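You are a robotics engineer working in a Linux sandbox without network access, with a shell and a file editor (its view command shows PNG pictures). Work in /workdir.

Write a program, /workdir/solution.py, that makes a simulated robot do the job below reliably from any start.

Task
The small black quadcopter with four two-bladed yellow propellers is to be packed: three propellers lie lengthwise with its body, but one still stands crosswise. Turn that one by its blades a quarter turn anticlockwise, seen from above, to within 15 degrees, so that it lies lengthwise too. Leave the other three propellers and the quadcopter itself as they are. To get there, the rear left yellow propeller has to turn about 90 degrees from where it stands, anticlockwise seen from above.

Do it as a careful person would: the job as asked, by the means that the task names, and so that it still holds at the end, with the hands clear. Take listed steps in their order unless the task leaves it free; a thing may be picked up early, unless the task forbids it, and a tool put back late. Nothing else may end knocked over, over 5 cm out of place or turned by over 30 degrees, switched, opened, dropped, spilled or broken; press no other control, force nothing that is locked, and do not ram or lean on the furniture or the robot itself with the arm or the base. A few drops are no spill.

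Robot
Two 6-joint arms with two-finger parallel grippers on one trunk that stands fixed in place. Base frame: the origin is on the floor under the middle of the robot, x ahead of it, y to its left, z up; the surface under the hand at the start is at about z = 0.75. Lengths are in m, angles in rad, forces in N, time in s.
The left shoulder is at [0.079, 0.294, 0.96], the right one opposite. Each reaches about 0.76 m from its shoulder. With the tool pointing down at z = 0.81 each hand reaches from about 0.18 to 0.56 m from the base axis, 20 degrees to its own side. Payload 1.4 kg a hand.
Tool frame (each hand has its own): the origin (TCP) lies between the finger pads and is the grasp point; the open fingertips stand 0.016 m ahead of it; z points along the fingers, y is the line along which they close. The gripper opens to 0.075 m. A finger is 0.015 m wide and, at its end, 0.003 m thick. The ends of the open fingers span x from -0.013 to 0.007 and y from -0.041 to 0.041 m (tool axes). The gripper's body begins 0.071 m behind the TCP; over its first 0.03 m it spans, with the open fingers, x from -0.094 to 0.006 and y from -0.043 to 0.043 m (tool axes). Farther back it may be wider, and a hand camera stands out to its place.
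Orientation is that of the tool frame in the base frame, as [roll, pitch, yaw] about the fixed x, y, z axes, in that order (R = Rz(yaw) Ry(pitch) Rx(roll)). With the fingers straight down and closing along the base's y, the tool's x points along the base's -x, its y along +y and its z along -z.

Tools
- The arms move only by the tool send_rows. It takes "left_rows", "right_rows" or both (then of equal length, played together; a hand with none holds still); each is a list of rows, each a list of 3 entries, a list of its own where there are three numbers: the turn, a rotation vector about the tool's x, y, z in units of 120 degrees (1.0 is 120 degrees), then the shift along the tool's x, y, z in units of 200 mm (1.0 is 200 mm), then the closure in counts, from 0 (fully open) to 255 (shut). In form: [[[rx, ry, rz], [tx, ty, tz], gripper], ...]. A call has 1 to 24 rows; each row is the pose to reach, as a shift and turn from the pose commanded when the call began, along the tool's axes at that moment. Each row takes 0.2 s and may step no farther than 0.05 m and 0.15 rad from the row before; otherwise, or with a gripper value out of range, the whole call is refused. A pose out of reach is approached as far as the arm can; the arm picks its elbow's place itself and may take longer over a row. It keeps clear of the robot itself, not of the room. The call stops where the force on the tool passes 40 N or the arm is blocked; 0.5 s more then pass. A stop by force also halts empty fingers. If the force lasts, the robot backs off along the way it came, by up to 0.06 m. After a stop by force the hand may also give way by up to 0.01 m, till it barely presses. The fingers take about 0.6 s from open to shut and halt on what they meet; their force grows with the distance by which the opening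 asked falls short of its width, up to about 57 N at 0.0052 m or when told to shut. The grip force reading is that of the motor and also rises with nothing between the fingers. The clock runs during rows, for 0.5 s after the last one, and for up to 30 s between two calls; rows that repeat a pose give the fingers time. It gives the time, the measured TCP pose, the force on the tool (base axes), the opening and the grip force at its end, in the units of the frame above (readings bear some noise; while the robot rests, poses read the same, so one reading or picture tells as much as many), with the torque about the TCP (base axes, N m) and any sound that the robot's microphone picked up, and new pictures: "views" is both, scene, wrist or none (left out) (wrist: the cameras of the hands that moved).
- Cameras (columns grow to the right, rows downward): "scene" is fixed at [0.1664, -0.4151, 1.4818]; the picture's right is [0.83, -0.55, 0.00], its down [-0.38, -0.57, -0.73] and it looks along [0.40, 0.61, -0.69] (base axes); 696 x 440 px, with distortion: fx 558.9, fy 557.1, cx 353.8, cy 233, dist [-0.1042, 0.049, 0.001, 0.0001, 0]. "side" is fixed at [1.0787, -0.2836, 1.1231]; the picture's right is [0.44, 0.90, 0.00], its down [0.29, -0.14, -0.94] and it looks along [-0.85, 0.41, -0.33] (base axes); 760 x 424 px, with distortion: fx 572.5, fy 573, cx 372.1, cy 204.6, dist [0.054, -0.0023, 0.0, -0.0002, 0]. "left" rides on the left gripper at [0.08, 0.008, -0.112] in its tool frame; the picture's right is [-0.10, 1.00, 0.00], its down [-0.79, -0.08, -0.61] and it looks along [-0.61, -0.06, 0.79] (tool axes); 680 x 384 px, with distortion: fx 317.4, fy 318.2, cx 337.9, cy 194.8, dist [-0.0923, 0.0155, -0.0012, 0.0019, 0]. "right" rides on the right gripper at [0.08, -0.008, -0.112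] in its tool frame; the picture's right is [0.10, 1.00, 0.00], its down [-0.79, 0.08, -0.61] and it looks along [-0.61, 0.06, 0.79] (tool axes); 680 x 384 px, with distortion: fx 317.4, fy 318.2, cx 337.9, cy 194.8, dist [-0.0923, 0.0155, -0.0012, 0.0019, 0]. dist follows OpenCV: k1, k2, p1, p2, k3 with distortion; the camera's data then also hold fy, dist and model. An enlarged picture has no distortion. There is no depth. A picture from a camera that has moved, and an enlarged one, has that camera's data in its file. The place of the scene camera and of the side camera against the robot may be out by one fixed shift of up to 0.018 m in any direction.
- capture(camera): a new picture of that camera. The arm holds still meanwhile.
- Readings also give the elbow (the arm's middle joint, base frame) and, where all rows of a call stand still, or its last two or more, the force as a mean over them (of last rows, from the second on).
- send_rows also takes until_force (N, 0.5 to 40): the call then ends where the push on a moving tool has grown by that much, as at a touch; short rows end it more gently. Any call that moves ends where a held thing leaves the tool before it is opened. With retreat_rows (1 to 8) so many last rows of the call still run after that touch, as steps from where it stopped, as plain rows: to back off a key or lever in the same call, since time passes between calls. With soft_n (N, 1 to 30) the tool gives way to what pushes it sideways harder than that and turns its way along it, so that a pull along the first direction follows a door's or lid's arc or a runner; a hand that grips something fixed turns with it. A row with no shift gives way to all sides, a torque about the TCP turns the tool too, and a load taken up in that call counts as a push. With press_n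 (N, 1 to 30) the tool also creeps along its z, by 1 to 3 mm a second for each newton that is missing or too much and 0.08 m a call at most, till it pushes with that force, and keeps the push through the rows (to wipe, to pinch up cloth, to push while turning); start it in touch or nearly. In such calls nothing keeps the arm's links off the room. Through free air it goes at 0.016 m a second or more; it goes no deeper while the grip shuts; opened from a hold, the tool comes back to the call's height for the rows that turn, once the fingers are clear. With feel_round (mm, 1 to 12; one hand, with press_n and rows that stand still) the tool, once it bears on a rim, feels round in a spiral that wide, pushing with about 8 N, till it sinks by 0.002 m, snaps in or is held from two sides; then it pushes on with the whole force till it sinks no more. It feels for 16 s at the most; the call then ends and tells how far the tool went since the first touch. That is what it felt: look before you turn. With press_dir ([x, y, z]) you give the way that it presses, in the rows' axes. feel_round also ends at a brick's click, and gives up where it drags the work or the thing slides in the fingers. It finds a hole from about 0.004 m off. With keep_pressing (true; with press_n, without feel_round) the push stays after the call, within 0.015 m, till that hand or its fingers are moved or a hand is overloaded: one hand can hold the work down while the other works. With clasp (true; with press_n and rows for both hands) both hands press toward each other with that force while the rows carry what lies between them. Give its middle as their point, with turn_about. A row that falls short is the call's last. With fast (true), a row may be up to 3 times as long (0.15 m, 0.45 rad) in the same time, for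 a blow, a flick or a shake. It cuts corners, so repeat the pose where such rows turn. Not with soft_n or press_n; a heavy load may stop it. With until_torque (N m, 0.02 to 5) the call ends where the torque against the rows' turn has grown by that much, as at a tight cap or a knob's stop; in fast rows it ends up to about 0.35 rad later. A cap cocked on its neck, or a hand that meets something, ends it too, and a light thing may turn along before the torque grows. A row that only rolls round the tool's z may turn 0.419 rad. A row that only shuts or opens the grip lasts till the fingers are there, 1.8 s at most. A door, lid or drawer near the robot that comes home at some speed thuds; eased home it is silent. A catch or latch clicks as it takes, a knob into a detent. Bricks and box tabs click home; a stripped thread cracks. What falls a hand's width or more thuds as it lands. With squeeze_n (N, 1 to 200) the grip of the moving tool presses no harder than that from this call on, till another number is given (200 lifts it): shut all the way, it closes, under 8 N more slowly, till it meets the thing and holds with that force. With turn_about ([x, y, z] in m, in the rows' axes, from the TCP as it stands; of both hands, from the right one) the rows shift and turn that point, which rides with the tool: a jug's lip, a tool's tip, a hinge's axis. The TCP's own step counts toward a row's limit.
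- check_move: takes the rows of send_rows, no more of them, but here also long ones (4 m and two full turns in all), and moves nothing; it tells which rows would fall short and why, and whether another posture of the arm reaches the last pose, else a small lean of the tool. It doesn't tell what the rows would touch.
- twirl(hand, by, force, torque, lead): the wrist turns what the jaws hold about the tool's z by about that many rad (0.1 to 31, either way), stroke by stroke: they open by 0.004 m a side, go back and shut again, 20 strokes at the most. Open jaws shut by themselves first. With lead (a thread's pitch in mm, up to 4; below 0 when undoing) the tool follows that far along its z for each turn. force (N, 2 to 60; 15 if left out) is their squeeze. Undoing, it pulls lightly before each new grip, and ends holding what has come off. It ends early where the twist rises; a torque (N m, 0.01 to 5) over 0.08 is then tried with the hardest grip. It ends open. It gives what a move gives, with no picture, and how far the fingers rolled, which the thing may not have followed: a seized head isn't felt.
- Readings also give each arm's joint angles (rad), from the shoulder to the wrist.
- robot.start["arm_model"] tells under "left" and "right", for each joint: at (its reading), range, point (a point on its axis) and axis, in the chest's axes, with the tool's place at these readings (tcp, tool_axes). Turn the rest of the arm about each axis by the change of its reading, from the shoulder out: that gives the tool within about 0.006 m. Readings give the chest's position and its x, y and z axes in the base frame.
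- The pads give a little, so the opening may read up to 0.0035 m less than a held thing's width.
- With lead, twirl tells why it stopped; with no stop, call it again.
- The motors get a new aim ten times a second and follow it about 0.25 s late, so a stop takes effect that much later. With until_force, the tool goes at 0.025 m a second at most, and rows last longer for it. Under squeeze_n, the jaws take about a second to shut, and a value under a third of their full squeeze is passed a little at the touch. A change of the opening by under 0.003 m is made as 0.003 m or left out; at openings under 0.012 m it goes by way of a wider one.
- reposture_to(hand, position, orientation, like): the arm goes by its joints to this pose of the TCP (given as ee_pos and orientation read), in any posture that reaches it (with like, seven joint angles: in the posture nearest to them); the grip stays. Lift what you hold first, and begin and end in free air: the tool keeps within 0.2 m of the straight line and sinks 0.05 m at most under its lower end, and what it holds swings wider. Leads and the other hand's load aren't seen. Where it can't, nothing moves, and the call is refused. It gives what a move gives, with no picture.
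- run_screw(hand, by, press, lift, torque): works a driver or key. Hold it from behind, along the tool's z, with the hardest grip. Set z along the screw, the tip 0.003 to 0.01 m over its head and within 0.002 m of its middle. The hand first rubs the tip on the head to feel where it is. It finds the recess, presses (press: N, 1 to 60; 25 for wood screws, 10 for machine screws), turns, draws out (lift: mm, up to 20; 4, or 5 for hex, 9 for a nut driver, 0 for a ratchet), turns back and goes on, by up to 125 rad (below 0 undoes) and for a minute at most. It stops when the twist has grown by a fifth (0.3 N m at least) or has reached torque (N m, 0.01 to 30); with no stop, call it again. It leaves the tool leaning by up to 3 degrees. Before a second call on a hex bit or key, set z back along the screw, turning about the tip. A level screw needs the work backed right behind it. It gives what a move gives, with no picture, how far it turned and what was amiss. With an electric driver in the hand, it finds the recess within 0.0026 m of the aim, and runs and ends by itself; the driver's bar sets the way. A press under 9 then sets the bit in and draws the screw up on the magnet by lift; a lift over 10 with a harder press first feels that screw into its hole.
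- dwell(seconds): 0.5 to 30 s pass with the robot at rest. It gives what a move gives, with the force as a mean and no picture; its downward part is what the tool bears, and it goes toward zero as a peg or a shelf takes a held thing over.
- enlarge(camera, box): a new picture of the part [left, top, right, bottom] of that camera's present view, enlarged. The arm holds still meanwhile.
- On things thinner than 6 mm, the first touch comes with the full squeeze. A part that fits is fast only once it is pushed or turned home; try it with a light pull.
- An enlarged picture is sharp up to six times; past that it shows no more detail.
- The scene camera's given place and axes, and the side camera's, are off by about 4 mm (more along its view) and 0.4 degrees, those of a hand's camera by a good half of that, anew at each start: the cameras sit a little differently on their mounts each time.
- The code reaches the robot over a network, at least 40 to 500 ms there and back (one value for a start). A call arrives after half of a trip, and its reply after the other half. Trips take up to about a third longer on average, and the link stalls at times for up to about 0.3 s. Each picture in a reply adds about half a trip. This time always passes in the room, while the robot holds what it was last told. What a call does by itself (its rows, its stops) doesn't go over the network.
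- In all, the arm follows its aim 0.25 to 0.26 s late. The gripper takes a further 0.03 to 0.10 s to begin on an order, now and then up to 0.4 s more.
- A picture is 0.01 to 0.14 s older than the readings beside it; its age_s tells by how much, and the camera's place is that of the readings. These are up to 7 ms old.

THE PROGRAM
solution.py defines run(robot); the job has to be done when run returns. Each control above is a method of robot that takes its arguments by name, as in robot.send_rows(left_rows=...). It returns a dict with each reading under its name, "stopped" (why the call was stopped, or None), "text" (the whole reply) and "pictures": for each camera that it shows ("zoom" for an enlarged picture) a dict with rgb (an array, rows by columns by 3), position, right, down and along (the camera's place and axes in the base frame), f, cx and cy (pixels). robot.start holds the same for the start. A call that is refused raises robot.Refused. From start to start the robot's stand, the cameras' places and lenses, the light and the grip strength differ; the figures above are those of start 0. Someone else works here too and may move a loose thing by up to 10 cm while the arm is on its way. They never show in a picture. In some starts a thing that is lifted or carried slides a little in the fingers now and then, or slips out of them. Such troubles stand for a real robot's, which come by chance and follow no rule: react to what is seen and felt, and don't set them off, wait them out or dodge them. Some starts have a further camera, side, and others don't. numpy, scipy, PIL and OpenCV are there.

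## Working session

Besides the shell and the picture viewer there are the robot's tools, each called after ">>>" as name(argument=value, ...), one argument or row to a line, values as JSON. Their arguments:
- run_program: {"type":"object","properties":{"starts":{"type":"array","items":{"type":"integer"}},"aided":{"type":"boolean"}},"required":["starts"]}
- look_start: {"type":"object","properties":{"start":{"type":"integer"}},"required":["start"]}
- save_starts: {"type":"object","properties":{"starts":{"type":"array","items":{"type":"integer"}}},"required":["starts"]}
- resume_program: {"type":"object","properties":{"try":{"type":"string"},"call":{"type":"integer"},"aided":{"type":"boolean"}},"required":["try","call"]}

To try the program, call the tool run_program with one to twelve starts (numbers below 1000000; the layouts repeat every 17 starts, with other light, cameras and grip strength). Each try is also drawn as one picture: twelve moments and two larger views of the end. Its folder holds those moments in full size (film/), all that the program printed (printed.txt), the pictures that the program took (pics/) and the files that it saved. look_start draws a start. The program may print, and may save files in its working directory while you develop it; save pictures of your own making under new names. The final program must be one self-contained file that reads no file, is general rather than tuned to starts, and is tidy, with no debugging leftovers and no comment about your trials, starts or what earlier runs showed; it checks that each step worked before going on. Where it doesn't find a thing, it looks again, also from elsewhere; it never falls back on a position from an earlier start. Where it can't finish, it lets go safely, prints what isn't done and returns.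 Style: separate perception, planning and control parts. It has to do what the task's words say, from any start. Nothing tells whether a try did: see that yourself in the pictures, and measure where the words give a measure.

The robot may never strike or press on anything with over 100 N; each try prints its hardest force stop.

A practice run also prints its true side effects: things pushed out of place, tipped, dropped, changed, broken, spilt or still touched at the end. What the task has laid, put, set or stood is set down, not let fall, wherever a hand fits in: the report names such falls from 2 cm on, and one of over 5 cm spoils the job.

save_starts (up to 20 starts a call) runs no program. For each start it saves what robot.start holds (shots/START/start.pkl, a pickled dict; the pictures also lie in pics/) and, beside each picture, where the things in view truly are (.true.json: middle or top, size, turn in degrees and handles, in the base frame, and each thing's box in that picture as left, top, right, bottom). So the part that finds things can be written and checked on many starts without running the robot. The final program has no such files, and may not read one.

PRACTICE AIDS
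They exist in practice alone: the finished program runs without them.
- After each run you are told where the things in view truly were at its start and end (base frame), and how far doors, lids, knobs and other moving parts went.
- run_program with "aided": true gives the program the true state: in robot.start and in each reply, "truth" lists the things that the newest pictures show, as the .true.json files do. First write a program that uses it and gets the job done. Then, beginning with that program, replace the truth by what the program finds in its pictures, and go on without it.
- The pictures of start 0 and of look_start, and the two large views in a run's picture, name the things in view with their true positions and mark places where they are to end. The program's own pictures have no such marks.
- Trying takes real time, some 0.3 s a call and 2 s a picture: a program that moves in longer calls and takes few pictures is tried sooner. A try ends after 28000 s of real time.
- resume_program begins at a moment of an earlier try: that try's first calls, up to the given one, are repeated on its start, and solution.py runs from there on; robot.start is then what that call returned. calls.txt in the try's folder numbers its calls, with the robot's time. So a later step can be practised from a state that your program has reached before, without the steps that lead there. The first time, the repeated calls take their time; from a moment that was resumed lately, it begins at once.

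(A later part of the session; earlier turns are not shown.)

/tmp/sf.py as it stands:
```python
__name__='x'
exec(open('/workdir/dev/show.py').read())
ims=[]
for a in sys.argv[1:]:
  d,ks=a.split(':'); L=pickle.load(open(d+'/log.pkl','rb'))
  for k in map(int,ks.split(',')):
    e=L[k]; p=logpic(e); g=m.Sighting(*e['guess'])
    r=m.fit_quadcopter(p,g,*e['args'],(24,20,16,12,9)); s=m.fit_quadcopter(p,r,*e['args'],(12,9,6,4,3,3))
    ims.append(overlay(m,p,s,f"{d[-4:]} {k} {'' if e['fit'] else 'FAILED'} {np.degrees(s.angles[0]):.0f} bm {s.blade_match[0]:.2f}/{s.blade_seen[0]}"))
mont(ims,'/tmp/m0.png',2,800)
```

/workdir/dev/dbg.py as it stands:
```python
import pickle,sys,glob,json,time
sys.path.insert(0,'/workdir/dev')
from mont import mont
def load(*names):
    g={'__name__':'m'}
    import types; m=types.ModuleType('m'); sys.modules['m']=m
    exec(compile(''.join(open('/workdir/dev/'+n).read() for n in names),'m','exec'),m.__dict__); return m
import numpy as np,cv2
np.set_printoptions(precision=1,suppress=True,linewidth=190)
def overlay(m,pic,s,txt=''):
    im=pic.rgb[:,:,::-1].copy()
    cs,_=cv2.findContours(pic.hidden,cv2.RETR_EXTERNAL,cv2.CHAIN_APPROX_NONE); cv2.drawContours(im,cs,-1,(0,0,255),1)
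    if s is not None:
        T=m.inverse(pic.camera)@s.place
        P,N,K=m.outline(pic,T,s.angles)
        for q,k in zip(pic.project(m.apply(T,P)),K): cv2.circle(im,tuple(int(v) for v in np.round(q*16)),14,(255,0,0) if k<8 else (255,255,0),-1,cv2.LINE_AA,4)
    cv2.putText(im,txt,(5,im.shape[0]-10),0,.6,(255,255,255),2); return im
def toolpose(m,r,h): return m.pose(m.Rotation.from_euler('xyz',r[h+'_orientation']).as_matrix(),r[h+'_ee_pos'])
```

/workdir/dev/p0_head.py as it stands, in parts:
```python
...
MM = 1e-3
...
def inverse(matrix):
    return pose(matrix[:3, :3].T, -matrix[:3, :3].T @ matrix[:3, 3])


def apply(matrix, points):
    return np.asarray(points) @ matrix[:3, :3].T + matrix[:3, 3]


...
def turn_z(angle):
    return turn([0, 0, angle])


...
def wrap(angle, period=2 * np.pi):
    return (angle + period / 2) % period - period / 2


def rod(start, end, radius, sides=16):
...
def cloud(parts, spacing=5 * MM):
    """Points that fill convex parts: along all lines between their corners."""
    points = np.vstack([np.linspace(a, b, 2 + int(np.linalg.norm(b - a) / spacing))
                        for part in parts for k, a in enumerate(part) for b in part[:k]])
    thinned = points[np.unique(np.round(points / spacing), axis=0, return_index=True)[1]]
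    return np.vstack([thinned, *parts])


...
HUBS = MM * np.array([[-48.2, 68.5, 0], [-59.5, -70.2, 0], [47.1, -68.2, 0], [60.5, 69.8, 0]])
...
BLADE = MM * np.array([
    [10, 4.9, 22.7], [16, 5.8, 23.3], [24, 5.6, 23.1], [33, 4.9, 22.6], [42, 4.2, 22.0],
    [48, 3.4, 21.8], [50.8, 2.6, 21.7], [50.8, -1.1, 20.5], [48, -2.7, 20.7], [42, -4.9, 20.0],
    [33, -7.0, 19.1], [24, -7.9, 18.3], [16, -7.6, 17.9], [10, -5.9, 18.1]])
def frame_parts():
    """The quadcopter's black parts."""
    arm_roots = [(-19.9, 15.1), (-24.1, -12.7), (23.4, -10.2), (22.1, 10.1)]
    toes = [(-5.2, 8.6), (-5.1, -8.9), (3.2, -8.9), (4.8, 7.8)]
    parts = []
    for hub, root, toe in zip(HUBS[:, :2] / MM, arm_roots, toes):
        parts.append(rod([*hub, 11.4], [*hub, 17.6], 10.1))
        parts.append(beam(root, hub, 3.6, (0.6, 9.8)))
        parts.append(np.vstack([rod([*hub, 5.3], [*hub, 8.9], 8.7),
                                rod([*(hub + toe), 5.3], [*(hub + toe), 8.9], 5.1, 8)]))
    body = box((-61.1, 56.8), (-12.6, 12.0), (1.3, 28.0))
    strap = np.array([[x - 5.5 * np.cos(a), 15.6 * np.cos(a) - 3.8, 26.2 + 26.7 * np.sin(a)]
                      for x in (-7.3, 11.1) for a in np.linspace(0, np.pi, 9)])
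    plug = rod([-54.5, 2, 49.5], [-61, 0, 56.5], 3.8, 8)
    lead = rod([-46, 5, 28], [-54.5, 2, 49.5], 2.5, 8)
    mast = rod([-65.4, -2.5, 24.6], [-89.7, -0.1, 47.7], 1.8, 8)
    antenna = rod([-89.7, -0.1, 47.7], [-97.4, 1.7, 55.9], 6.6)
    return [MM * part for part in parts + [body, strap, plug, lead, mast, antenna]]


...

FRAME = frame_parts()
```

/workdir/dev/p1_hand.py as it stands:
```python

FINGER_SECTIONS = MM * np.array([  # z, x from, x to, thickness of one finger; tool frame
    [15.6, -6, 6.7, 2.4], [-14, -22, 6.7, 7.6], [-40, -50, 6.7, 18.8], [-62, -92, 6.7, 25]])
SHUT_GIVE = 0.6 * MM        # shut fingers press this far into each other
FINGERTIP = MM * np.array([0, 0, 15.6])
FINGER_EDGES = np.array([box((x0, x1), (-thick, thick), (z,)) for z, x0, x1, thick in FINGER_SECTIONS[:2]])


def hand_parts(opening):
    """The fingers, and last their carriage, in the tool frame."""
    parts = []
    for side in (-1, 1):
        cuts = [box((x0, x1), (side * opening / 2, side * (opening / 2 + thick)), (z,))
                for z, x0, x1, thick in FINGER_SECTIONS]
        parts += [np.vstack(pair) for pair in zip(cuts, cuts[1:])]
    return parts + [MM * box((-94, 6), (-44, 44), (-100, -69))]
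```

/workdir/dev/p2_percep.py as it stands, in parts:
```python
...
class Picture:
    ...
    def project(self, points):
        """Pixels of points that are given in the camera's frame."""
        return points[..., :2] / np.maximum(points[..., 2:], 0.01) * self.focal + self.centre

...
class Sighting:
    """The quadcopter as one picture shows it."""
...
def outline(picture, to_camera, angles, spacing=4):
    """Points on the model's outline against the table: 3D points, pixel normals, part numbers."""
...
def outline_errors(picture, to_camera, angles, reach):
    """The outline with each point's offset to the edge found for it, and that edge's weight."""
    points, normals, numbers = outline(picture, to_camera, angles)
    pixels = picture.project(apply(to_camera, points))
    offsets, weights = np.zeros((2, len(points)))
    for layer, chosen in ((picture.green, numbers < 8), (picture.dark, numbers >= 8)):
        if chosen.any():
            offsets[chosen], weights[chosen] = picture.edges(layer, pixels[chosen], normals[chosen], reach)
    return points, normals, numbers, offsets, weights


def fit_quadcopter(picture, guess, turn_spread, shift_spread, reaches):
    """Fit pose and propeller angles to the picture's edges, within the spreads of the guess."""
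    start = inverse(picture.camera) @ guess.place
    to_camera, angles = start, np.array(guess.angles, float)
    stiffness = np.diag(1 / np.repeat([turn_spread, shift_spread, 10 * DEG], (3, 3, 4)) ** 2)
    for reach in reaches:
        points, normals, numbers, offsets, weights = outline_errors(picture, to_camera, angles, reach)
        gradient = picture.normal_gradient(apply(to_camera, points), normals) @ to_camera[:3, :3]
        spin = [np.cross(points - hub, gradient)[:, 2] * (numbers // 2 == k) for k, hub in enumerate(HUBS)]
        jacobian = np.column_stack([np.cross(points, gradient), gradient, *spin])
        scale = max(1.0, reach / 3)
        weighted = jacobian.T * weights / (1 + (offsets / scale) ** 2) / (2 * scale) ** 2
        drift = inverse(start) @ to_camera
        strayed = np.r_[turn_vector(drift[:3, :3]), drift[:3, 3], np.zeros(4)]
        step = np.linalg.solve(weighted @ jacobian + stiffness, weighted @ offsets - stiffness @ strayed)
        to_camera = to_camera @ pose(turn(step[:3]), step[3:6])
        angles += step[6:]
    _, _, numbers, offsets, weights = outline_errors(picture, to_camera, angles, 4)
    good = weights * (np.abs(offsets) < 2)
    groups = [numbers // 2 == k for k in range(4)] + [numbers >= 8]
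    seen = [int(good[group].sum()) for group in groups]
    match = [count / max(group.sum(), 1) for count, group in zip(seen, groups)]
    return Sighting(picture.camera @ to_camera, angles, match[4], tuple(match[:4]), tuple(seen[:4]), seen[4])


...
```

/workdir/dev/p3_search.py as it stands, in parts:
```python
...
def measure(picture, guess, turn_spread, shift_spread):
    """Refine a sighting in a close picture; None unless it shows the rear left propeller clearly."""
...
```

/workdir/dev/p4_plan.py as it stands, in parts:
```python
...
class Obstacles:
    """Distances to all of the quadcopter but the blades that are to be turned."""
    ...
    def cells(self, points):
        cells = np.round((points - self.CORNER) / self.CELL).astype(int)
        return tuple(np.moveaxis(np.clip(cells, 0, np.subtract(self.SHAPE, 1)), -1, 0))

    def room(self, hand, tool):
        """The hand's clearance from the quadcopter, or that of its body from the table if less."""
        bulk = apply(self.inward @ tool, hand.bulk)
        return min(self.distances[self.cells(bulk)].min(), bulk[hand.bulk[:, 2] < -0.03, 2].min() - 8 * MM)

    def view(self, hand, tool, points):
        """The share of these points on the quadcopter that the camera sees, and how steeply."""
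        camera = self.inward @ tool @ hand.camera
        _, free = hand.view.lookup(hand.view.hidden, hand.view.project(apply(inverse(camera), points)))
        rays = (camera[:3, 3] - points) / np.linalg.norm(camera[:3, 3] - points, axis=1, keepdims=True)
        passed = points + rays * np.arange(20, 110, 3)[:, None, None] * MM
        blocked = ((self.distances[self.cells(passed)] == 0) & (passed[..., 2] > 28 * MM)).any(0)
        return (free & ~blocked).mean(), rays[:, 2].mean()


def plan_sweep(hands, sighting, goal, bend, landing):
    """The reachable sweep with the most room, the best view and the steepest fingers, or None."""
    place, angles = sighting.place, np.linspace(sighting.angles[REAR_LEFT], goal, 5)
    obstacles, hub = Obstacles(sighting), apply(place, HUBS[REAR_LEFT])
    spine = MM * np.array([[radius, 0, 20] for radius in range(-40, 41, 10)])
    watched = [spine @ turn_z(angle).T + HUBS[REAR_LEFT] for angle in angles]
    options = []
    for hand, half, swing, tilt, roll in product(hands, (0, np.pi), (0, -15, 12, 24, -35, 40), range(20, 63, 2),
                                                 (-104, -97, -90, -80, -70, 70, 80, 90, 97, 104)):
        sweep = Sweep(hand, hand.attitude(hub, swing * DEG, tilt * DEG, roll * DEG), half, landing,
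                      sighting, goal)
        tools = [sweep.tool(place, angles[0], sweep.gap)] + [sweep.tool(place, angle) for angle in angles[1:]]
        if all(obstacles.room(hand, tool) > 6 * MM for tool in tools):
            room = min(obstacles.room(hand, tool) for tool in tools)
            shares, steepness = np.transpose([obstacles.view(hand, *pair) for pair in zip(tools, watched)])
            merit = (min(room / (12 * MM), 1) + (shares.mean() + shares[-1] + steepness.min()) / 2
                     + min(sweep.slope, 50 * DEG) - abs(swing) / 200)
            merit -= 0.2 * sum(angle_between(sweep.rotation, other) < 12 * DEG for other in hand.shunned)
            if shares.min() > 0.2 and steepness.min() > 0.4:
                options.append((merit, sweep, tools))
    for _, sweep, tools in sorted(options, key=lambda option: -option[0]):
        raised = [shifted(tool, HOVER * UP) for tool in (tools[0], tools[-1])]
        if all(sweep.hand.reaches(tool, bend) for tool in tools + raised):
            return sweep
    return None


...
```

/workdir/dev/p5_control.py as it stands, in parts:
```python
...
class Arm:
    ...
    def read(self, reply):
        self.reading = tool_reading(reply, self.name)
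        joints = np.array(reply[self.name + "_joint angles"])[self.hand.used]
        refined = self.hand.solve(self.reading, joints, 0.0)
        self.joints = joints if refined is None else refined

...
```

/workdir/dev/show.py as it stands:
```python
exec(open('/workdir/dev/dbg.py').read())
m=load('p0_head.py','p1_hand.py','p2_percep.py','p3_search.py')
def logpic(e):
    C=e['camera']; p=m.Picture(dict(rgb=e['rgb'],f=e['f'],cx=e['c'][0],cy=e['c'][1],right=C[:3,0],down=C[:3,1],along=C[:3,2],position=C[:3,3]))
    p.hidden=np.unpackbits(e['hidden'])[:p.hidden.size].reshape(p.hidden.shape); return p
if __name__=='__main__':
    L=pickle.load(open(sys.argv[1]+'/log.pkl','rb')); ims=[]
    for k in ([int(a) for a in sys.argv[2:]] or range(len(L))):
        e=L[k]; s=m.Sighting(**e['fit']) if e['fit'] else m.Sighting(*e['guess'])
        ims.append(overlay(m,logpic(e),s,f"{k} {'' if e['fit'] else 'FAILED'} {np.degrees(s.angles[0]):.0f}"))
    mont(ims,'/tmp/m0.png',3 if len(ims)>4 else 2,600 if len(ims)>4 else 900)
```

View /tmp/m0.png

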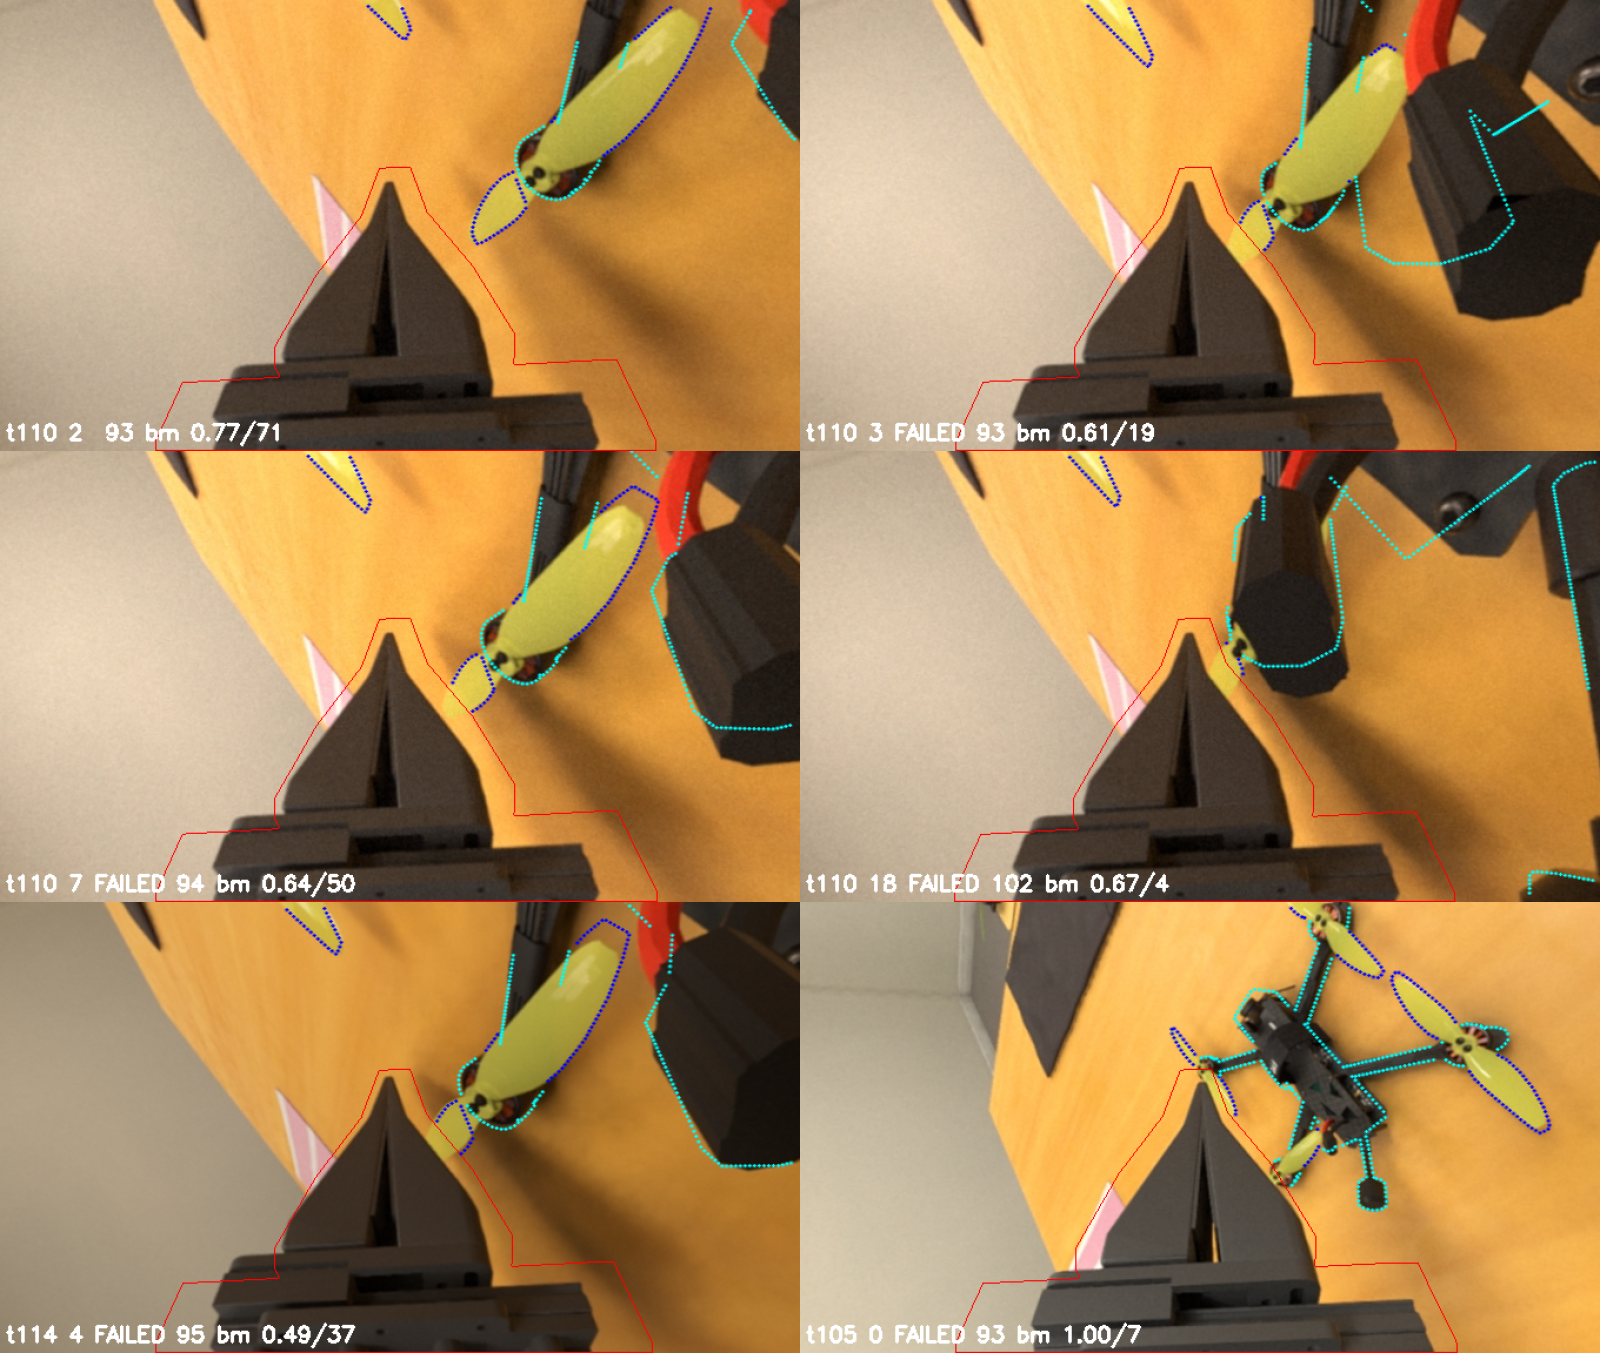

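```bash
cd /workdir; cat > /tmp/c.py <<'E'
__name__='x'
exec(open('/workdir/dev/show.py').read())
from scipy.spatial import cKDTree
tree=cKDTree(m.cloud(m.FRAME,.002))
for d in sorted(glob.glob('runs/01[0-3]_*')):
    L=pickle.load(open(d+'/log.pkl','rb')); out=[];cur=[]
    for e in L:
        if e['args'][0]>0.05:
            if cur: out.append(cur)
            cur=[]; continue
        P=e['fit']['place'] if e['fit'] else e['guess'][0]
        c=m.apply(m.inverse(P),e['camera'][:3,3]); cur.append((tree.query(c)[0]*1000,e['fit']['blade_match'][0] if e['fit'] else 0,c*1000))
    print(d[5:],' | '.join('%.0f bm %.2f %s'%(min(x[0] for x in c),min(x[1] for x in c),min(c,key=lambda x:x[0])[2].round()) for c in out[:3]))
E
python /tmp/c.py
```

```text
010_start0 29 bm 0.67 [-90. -12.  88.]
010_start6 28 bm 0.71 [-92. -15.  85.] | 81 bm 0.87 [-121.  -57.  114.]
011_start23 21 bm 0.85 [-95. -18.  74.] | 52 bm 0.90 [-114.   -3.  108.]
011_start26 24 bm 0.85 [-99.  -4.  84.] | 57 bm 0.90 [-106.   -2.  116.]
011_start4 38 bm 0.87 [-97.   1.  98.] | 87 bm 0.00 [-74.  19. 143.] | 98 bm 0.00 [-75.  18. 155.]
011_start5 26 bm 0.83 [-102.    5.   85.] | 61 bm 0.90 [-107.    5.  119.]
012_start27 32 bm 0.84 [-96.   1.  92.] | 67 bm 0.89 [-94.  -8. 127.]
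012_start34 23 bm 0.83 [-101.   -1.   82.] | 54 bm 0.89 [-102.   11.  113.]
012_start37 50 bm 0.75 [-65. -21. 104.] | 46 bm 0.92 [-89. -12. 104.]
012_start4 36 bm 0.77 [-90.  -7.  96.] | 70 bm 0.89 [-92.  -5. 130.]
012_start40 19 bm 0.74 [-99. -17.  72.] | 49 bm 0.88 [-114.    0.  104.]
012_start43 24 bm 0.83 [-92.  -1.  84.] | 52 bm 0.91 [-101.    8.  112.]
013_start105 21 bm 0.83 [-91. -16.  76.] | 53 bm 0.90 [-109.   -2.  111.]
013_start108 20 bm 0.85 [-94. -17.  74.] | 55 bm 0.86 [-102.    8.  114.]
013_start110 22 bm 0.00 [-55. -18.  73.] | 24 bm 0.00 [-53. -16.  78.] | 18 bm 0.00 [-54. -17.  68.]
013_start113 28 bm 0.85 [-92.   0.  88.] | 59 bm 0.90 [-115.  -13.  114.]
013_start114 25 bm 0.00 [-52. -14.  79.] | 26 bm 0.83 [-100.    2.   86.] | 60 bm 0.89 [-108.    6.  118.]
013_start115 23 bm 0.00 [-50. -14.  76.] | 23 bm 0.74 [-51. -13.  77.] | 58 bm 0.87 [-108.    8.  116.]
```

```bash
cd /workdir; python - <<'E'
p='/workdir/dev/p4_plan.py'; s=open(p).read()
a=s.index("        rays = (camera[:3, 3] - points)"); b=s.index("def plan_sweep")
s=s[:a]+'''        rays = camera[:3, 3] - points
        lengths = np.linalg.norm(rays, axis=1)
        passed = points + rays * np.minimum(np.arange(20, 110, 3)[:, None] * MM / lengths, 1)[..., None]
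        margin = 0.15 * (passed[..., 2] - 28 * MM)      # for tall parts, which may be close to the lens
        blocked = (self.distances[self.cells(passed)] < margin).any(0)
        return (free & ~blocked).mean(), (rays[:, 2] / lengths).mean()


'''+s[b:]
s=s.replace("shares.min() > 0.2","shares.min() > 0.3")
open(p,'w').write(s)
E
cat > /tmp/v.py <<'E'
__name__='x'
exec(open('/tmp/t.py').read())
spine=m.MM*np.array([[r,0,20] for r in range(-40,41,10)])
for d in ('013_start110','013_start114','013_start115','013_start105','013_start108','013_start113','012_start40','012_start37','012_start34','012_start4'):
    L=pickle.load(open('runs/'+d+'/log.pkl','rb')); out=''
    for e in L[:15]:
        if e['args'][0]>0.05: out+=' |'; continue
        s=m.Sighting(**e['fit']) if e['fit'] else m.Sighting(*e['guess'])
        if out.endswith('|'): O=m.Obstacles(s)
        O.inward=m.inverse(s.place); T=e['camera']@m.inverse(H[0].camera)
        sh,stp=O.view(H[0],T,spine@m.turn_z(s.angles[0]).T+m.HUBS[0])
        out+=' %d/%.0f%s'%(round(9*sh),O.room(H[0],T)*1000,'' if e['fit'] else '!')
    print(d,out)
E
python /tmp/v.py; python /tmp/t.py | grep -v right
```

```text
013_start110  | 9/38 9/21 1/8! | 9/38 9/26 6/11! | 9/38 9/28 5/9 0/8! | 9/38
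013_start114  | 9/38 9/28 9/18 5/9! | 8/38 8/32 8/20 7/10 6/8 5/14 5/17 5/15 |
013_start115  | 9/38 9/28 9/15 6/9! | 9/38 9/25 9/21 6/9 2/12 3/15 4/14 4/15 |
013_start105  | | 7/38 8/33 8/21 7/11 6/8 2/12 1/18 0/16 | 7/38 7/36 7/26 7/18
013_start108  | 7/38 8/29 8/22 8/9 5/9 1/14 0/15 0/13 | 7/38 7/29 7/20 7/21 5/15
013_start113  | 8/38 8/37 8/20 6/11 6/10 4/16 4/18 6/18 | 7/38 7/32 7/26 7/23 5/16
012_start40  | | 7/38 8/25 8/20 7/9 5/6 1/8 0/14 0/15 | 7/38 7/29 7/24 6/13
012_start37  | | | 9/38 9/29 8/19 7/11 7/9 6/8 6/6 6/7 | 7/38 7/35 7/29
012_start34  | 8/38 8/33 8/20 7/8 6/5 4/11 5/17 5/15 | 7/38 7/34 7/31 7/22 6/14
012_start4  | 7/38 7/30 8/20 8/22 6/19 5/18 5/18 5/18 | 7/38 7/27 7/22 7/21 5/15
far nom 93-137 land 16.0 6.0 left hd -22 tilt 54 roll -90 half 0 slope 23 room 10 sees [7, 6, 5, 5, 6] 10 s
far nom 137-181 land 13.000000000000002 9.000000000000002 left hd -22 tilt 42 roll -104 half 0 slope 40 room 12 sees [7, 6, 6, 8, 8] 3 s
far nom 93 NONE 41 s
far 6 93-137 land 19.0 0.0 left hd -22 tilt 54 roll -90 half 0 slope 23 room 12 sees [6, 5, 5, 5, 5] 18 s
far 6 137-181 land 13.000000000000002 9.000000000000002 left hd -10 tilt 48 roll -97 half 0 slope 32 room 11 sees [6, 5, 6, 7, 8] 3 s
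far B+ 93 NONE 40 s
mid nom 93-137 land 13.000000000000002 9.000000000000002 left hd -26 tilt 50 roll -90 half 0 slope 27 room 11 sees [7, 5, 5, 4, 6] 3 s
mid nom 137-181 land 13.000000000000002 9.000000000000002 left hd -26 tilt 36 roll -104 half 0 slope 47 room 13 sees [7, 6, 7, 8, 8] 2 s
mid nom 93 NONE 40 s
mid 6 93-137 land 16.0 6.0 left hd -26 tilt 54 roll -90 half 0 slope 23 room 8 sees [7, 5, 4, 5, 6] 9 s
mid 6 137-181 land 13.000000000000002 9.000000000000002 left hd -26 tilt 42 roll -104 half 0 slope 41 room 12 sees [7, 6, 6, 8, 8] 2 s
mid B+ 93-137 land 19.0 0.0 left hd -26 tilt 54 roll -80 half 0 slope 27 room 16 sees [5, 5, 5, 6, 6] 18 s
mid B+ 137-181 land 13.000000000000002 9.000000000000002 left hd -14 tilt 46 roll -104 half 0 slope 32 room 13 sees [7, 5, 6, 6, 8] 4 s
near nom 93-137 land 13.000000000000002 9.000000000000002 left hd -25 tilt 36 roll -80 half 0 slope 44 room 15 sees [8, 5, 5, 6, 7] 2 s
near nom 137-181 land 13.000000000000002 9.000000000000002 left hd -25 tilt 24 roll -104 half 0 slope 58 room 14 sees [7, 7, 7, 8, 8] 2 s
```

```bash
cd /workdir; python /tmp/sf.py runs/013_start108:4,5,6,7 runs/013_start115:10,11
```

```text
(no output)
```

View /tmp/m0.png

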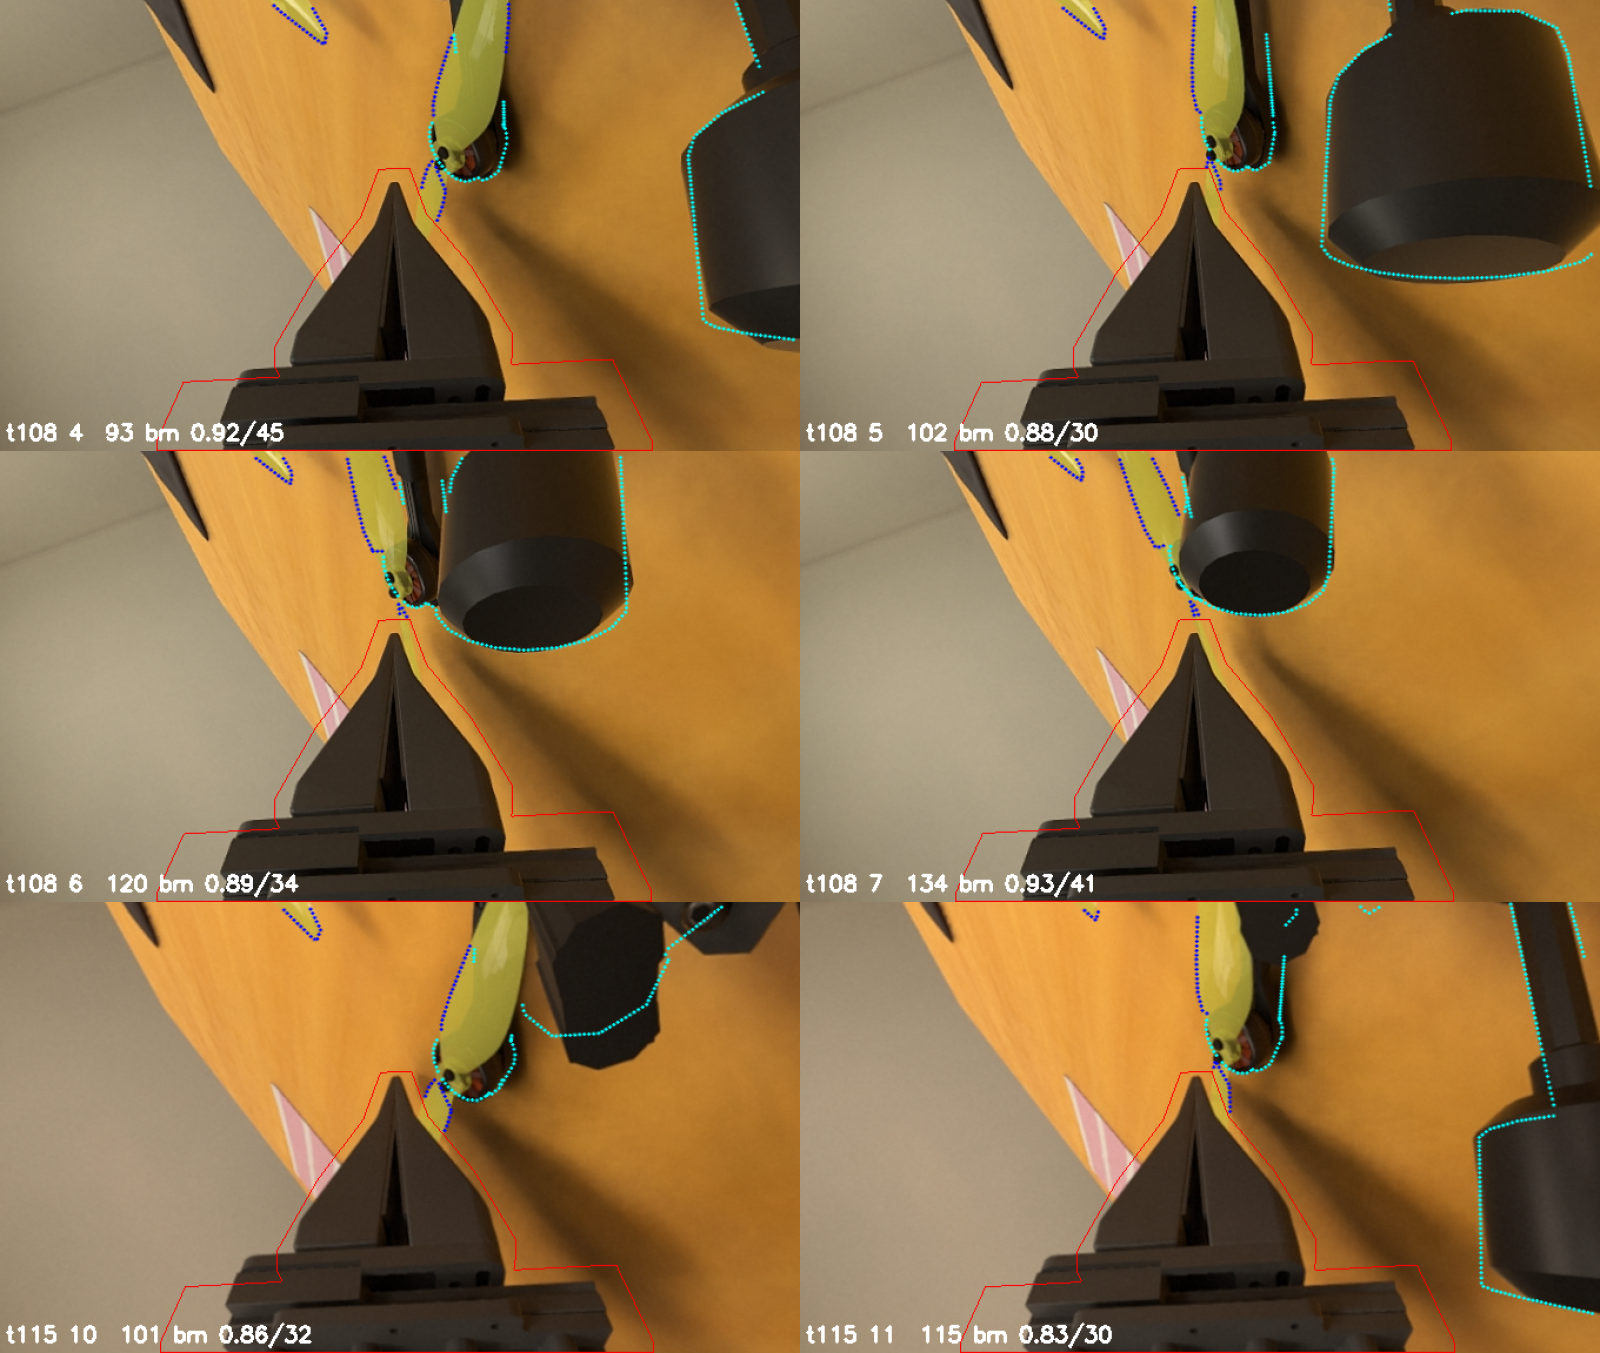

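```bash
cd /workdir; cp dev/p2_percep.py /tmp/p2_old.py; python - <<'E'
p='/workdir/dev/p0_head.py'; s=open(p).read()
s=s.replace("plug = rod([-54.5, 2, 49.5], [-61, 0, 56.5], 3.8, 8)","plug = rod([-54.5, 2, 49.5], [-62, -0.3, 57.6], 3.8, 8)")
s=s.replace("FRAME = frame_parts()\n","FRAME = frame_parts()\nCOARSENESS = MM * np.array([0.25] * 8 + [0.5] * 12 + [1.5] * 4 + [0.6] * 2)     # of blades and FRAME\n")
open(p,'w').write(s)
p='/workdir/dev/p2_percep.py'; s=open(p).read()
s=s.replace('''    """The outline with each point's offset to the edge found for it, and that edge's weight."""
    points, normals, numbers = outline(picture, to_camera, angles)
    pixels = picture.project(apply(to_camera, points))
''','''    """The outline, and for each point the offset to its edge, its weight and the model's blur in px."""
    points, normals, numbers = outline(picture, to_camera, angles)
    pixels = picture.project(apply(to_camera, points))
    blur = COARSENESS[numbers] * picture.focal / np.maximum(apply(to_camera, points)[:, 2], 0.01)
''')
s=s.replace("    return points, normals, numbers, offsets, weights\n","    return points, normals, numbers, offsets, weights, blur\n")
s=s.replace("points, normals, numbers, offsets, weights = outline_errors","points, normals, numbers, offsets, weights, blur = outline_errors")
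s=s.replace("        scale = max(1.0, reach / 3)\n","        scale = np.hypot(reach / 3, blur)\n")
s=s.replace("""    _, _, numbers, offsets, weights = outline_errors(picture, to_camera, angles, 4)
    good = weights * (np.abs(offsets) < 2)
""","""    _, _, numbers, offsets, weights, blur = outline_errors(picture, to_camera, angles, 5)
    good = weights * (np.abs(offsets) < np.clip(2 * blur, 2, 3))
""")
open(p,'w').write(s)
E
cat > /tmp/e.py <<'E'
__name__='x'
exec(open('/workdir/dev/show.py').read())
rows=[]
for d in sys.argv[1:]:
    L=pickle.load(open(d+'/log.pkl','rb')); prev=None; out=''
    for k,e in enumerate(L[:24]):
        p=logpic(e); g=m.Sighting(*e['guess']); top=e['args'][0]>0.05
        if not top and prev is not None: g.place=prev
        s=m.measure(p,g,*e['args'])
        if s is None: out+=' X'; continue
        if top:
            out+=' |T%.0f fm%.2f'%(np.degrees(s.angles[0]),s.frame_match); prev=None; continue
        prev=s.place
        if e['fit']:
            dd=(m.apply(s.place,m.HUBS[0])-m.apply(e['fit']['place'],m.HUBS[0]))*1000
            rows.append([s.blade_match[0],e['fit']['blade_match'][0],*dd,np.degrees(s.angles[0]-e['fit']['angles'][0]),np.degrees(np.arccos(s.place[2,2])),np.degrees(np.arccos(e['fit']['place'][2,2]))])
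        out+=' %.0f:%.2f'%(np.degrees(s.angles[0]),s.blade_match[0])+('' if e['fit'] else '*')
    print(d[5:],out,flush=True)
R=np.array(rows); np.set_printoptions(precision=2); print('mean',R.mean(0),'std',R.std(0),'min',R.min(0))
E
python /tmp/e.py runs/013_* runs/012_start37 runs/012_start34 runs/011_start4
```

```text
013_start105  X |T93 fm0.61 93:0.85 93:0.83 94:0.91 94:0.90 104:0.89 121:0.92 132:0.92 137:0.94 |T138 fm0.61 137:0.98 136:0.95 136:0.94 137:0.94 140:0.93 157:0.95 178:0.91 |T181 fm0.62
013_start108  |T93 fm0.61 93:0.88 93:0.85 93:0.87 93:0.91 102:0.88 120:0.89 134:0.93 140:0.93 |T140 fm0.60 139:0.98 139:0.95 139:0.92 139:0.91 140:0.94 157:0.94 184:0.93 |T186 fm0.61
013_start110  |T92 fm0.56 94:0.82 93:0.78 94:0.76* |T93 fm0.59 94:0.83 94:0.77 94:0.74* |T93 fm0.52 94:0.82 94:0.79 94:0.83 X |T93 fm0.51 94:0.84 94:0.80 94:0.72 93:0.75 X |T94 fm0.51 95:0.82 95:0.77 94:0.78 X
013_start113  |T92 fm0.59 93:0.89 93:0.85 93:0.94 94:0.92 104:0.86 118:0.87 131:0.93 136:0.93 |T135 fm0.57 135:0.98 135:0.97 135:0.98 135:0.96 141:0.95 161:0.95 179:0.93 |T179 fm0.61
013_start114  |T93 fm0.64 93:0.86 93:0.79 93:0.72 94:0.69* |T93 fm0.53 93:0.87 93:0.83 93:0.86 93:0.86 100:0.86 114:0.86 130:0.93 137:0.92 |T136 fm0.50 135:0.98 135:0.96 134:0.97 135:0.96 141:0.92 162:0.95 177:0.91 181:0.88 |T181 fm0.53
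013_start115  |T92 fm0.63 93:0.82 94:0.79 94:0.74 94:0.70* |T93 fm0.57 94:0.84 94:0.79 94:0.79 93:0.75 102:0.86 115:0.85 129:0.91 136:0.91 |T136 fm0.60 134:0.98 134:0.97 134:0.97 134:0.95 137:0.89 161:0.93 179:0.86 |T181 fm0.62
012_start37  X |T93 fm0.62 |T92 fm0.72 94:0.86 94:0.85 94:0.79 94:0.76 107:0.88 119:0.92 127:0.95 134:0.98 |T133 fm0.60 132:0.93 132:0.98 132:0.94 132:0.93 133:0.93 147:0.94 165:0.92 174:0.95 179:0.94 |T179 fm0.61
012_start34  |T92 fm0.57 92:0.85 92:0.85 93:0.84 92:0.93 98:0.90 108:0.85 126:0.96 137:0.91 |T137 fm0.58 135:0.98 135:0.95 134:0.98 134:0.96 149:0.92 176:0.91 178:0.90 181:0.92 |T184 fm0.55
011_start4  |T92 fm0.60 93:0.87 93:0.90 93:0.88 93:0.89 100:0.92 119:0.94 139:0.96 |T139 fm0.58 138:0.98 138:0.96 138:0.98* |T139 fm0.57 139:0.92 138:0.98* |T139 fm0.58 138:0.98 138:1.00* |T139 fm0.59 139:0.90 138:1.00* |T139 fm0.58 138:0.96 138:0.93
mean [ 0.9   0.89 -0.07 -0.01  0.14 -0.14  0.65  0.73] std [0.06 0.07 0.37 0.22 0.41 0.35 0.38 0.41] min [ 0.72  0.66 -1.51 -1.08 -1.51 -1.71  0.04  0.12]
```

```bash
cd /workdir; cat > /tmp/b.py <<'E'
__name__='x'
exec(open('/workdir/dev/show.py').read())
import random; random.seed(1)
E=[]
for d in sorted(glob.glob('runs/01[0-3]_*')):
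    E+=[e for e in pickle.load(open(d+'/log.pkl','rb')) if e['fit'] and e['args'][0]<.05]
E=random.sample(E,50); P=[logpic(e) for e in E]
# false positives
fp=[]
for e,p in zip(E[:25],P):
    s0=m.Sighting(**e['fit'])
    for da in (-60,-40,40,60,90):
        s=m.fit_quadcopter(p,m.Sighting(s0.place,s0.angles+np.radians([da,0,0,0])),*e['args'],(12,9,6,4,3,3))
        if abs(m.wrap(s.angles[0]-s0.angles[0],np.pi))>.15: fp.append((round(s.blade_match[0],2),s.blade_seen[0]))
print('wrong angle',sorted(fp)[-8:])
B0=m.BLADE.copy(); r=B0[:,0]/B0[:,0].max(); lead=np.arange(14)<7
def shape(v):
    B=B0.copy(); v=np.array(v)*1e-3
    B[:,0]+=v[0]*r**2; B[:,2]+=v[1]*r+v[2]; B[:,1]+=np.where(lead,v[3],v[4]); B[:,2]+=np.where(lead,v[5],-v[5]); B[:,1]+=v[6]*r**2*np.where(lead,1,-1); return B
def cost(v):
    m.BLADE=shape(v); c=[];bm=[]
    for e,p in zip(E,P):
        s=m.fit_quadcopter(p,m.Sighting(**e['fit']),*e['args'],(6,4,3,3))
        _,_,K,o,w,b=m.outline_errors(p,m.inverse(p.camera)@s.place,s.angles,8)
        c.append((w*np.exp(-.5*(o/1.2)**2)*np.where(K<8,1,.5)).sum()/np.where(K<8,1,.5).sum()); bm.append(s.blade_match[0])
    return np.mean(c),np.mean(bm),np.min(bm)
v=np.zeros(7); best=cost(v); print(best,flush=True)
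for st in (.6,.3):
  for i in range(7):
    for sg in (1,-1):
        moved=False
        while True:
            u=v.copy(); u[i]+=sg*st*(1 if i<3 else .5); c=cost(u)
            if c[0]>best[0]+5e-4: v,best,moved=u,c,True
            else: break
        if moved: break
  print(v.round(2).tolist(),best,flush=True)
print((shape(v)*1000).round(1).tolist())
E
timeout 560 python /tmp/b.py
```

```text
wrong angle [(np.float64(0.02), 2), (np.float64(0.02), 2), (np.float64(0.02), 2), (np.float64(0.04), 2), (np.float64(0.05), 2), (np.float64(0.05), 3), (np.float64(0.09), 3), (np.float64(0.11), 4)]
(np.float64(0.6303051175489176), np.float64(0.8822684662869719), np.float64(0.7213114754098361))
[-0.6, 1.2, 0.0, 0.3, 0.0, 0.0, 0.3] (np.float64(0.6575499443006285), np.float64(0.9100085512559345), np.float64(0.7681159420289855))
[-0.6, 1.2, 0.0, 0.15, 0.15, 0.0, 0.45] (np.float64(0.6638916056559616), np.float64(0.9107659439106577), np.float64(0.746268656716418))
[[10.0, 5.1, 22.9], [15.9, 6.0, 23.7], [23.9, 5.9, 23.7], [32.7, 5.2, 23.4], [41.6, 4.7, 23.0], [47.5, 4.0, 22.9], [50.2, 3.2, 22.9], [50.2, -1.4, 21.7], [47.5, -3.0, 21.8], [41.6, -5.1, 21.0], [32.7, -7.0, 19.9], [23.9, -7.9, 18.9], [15.9, -7.5, 18.3], [10.0, -5.8, 18.3]]
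```

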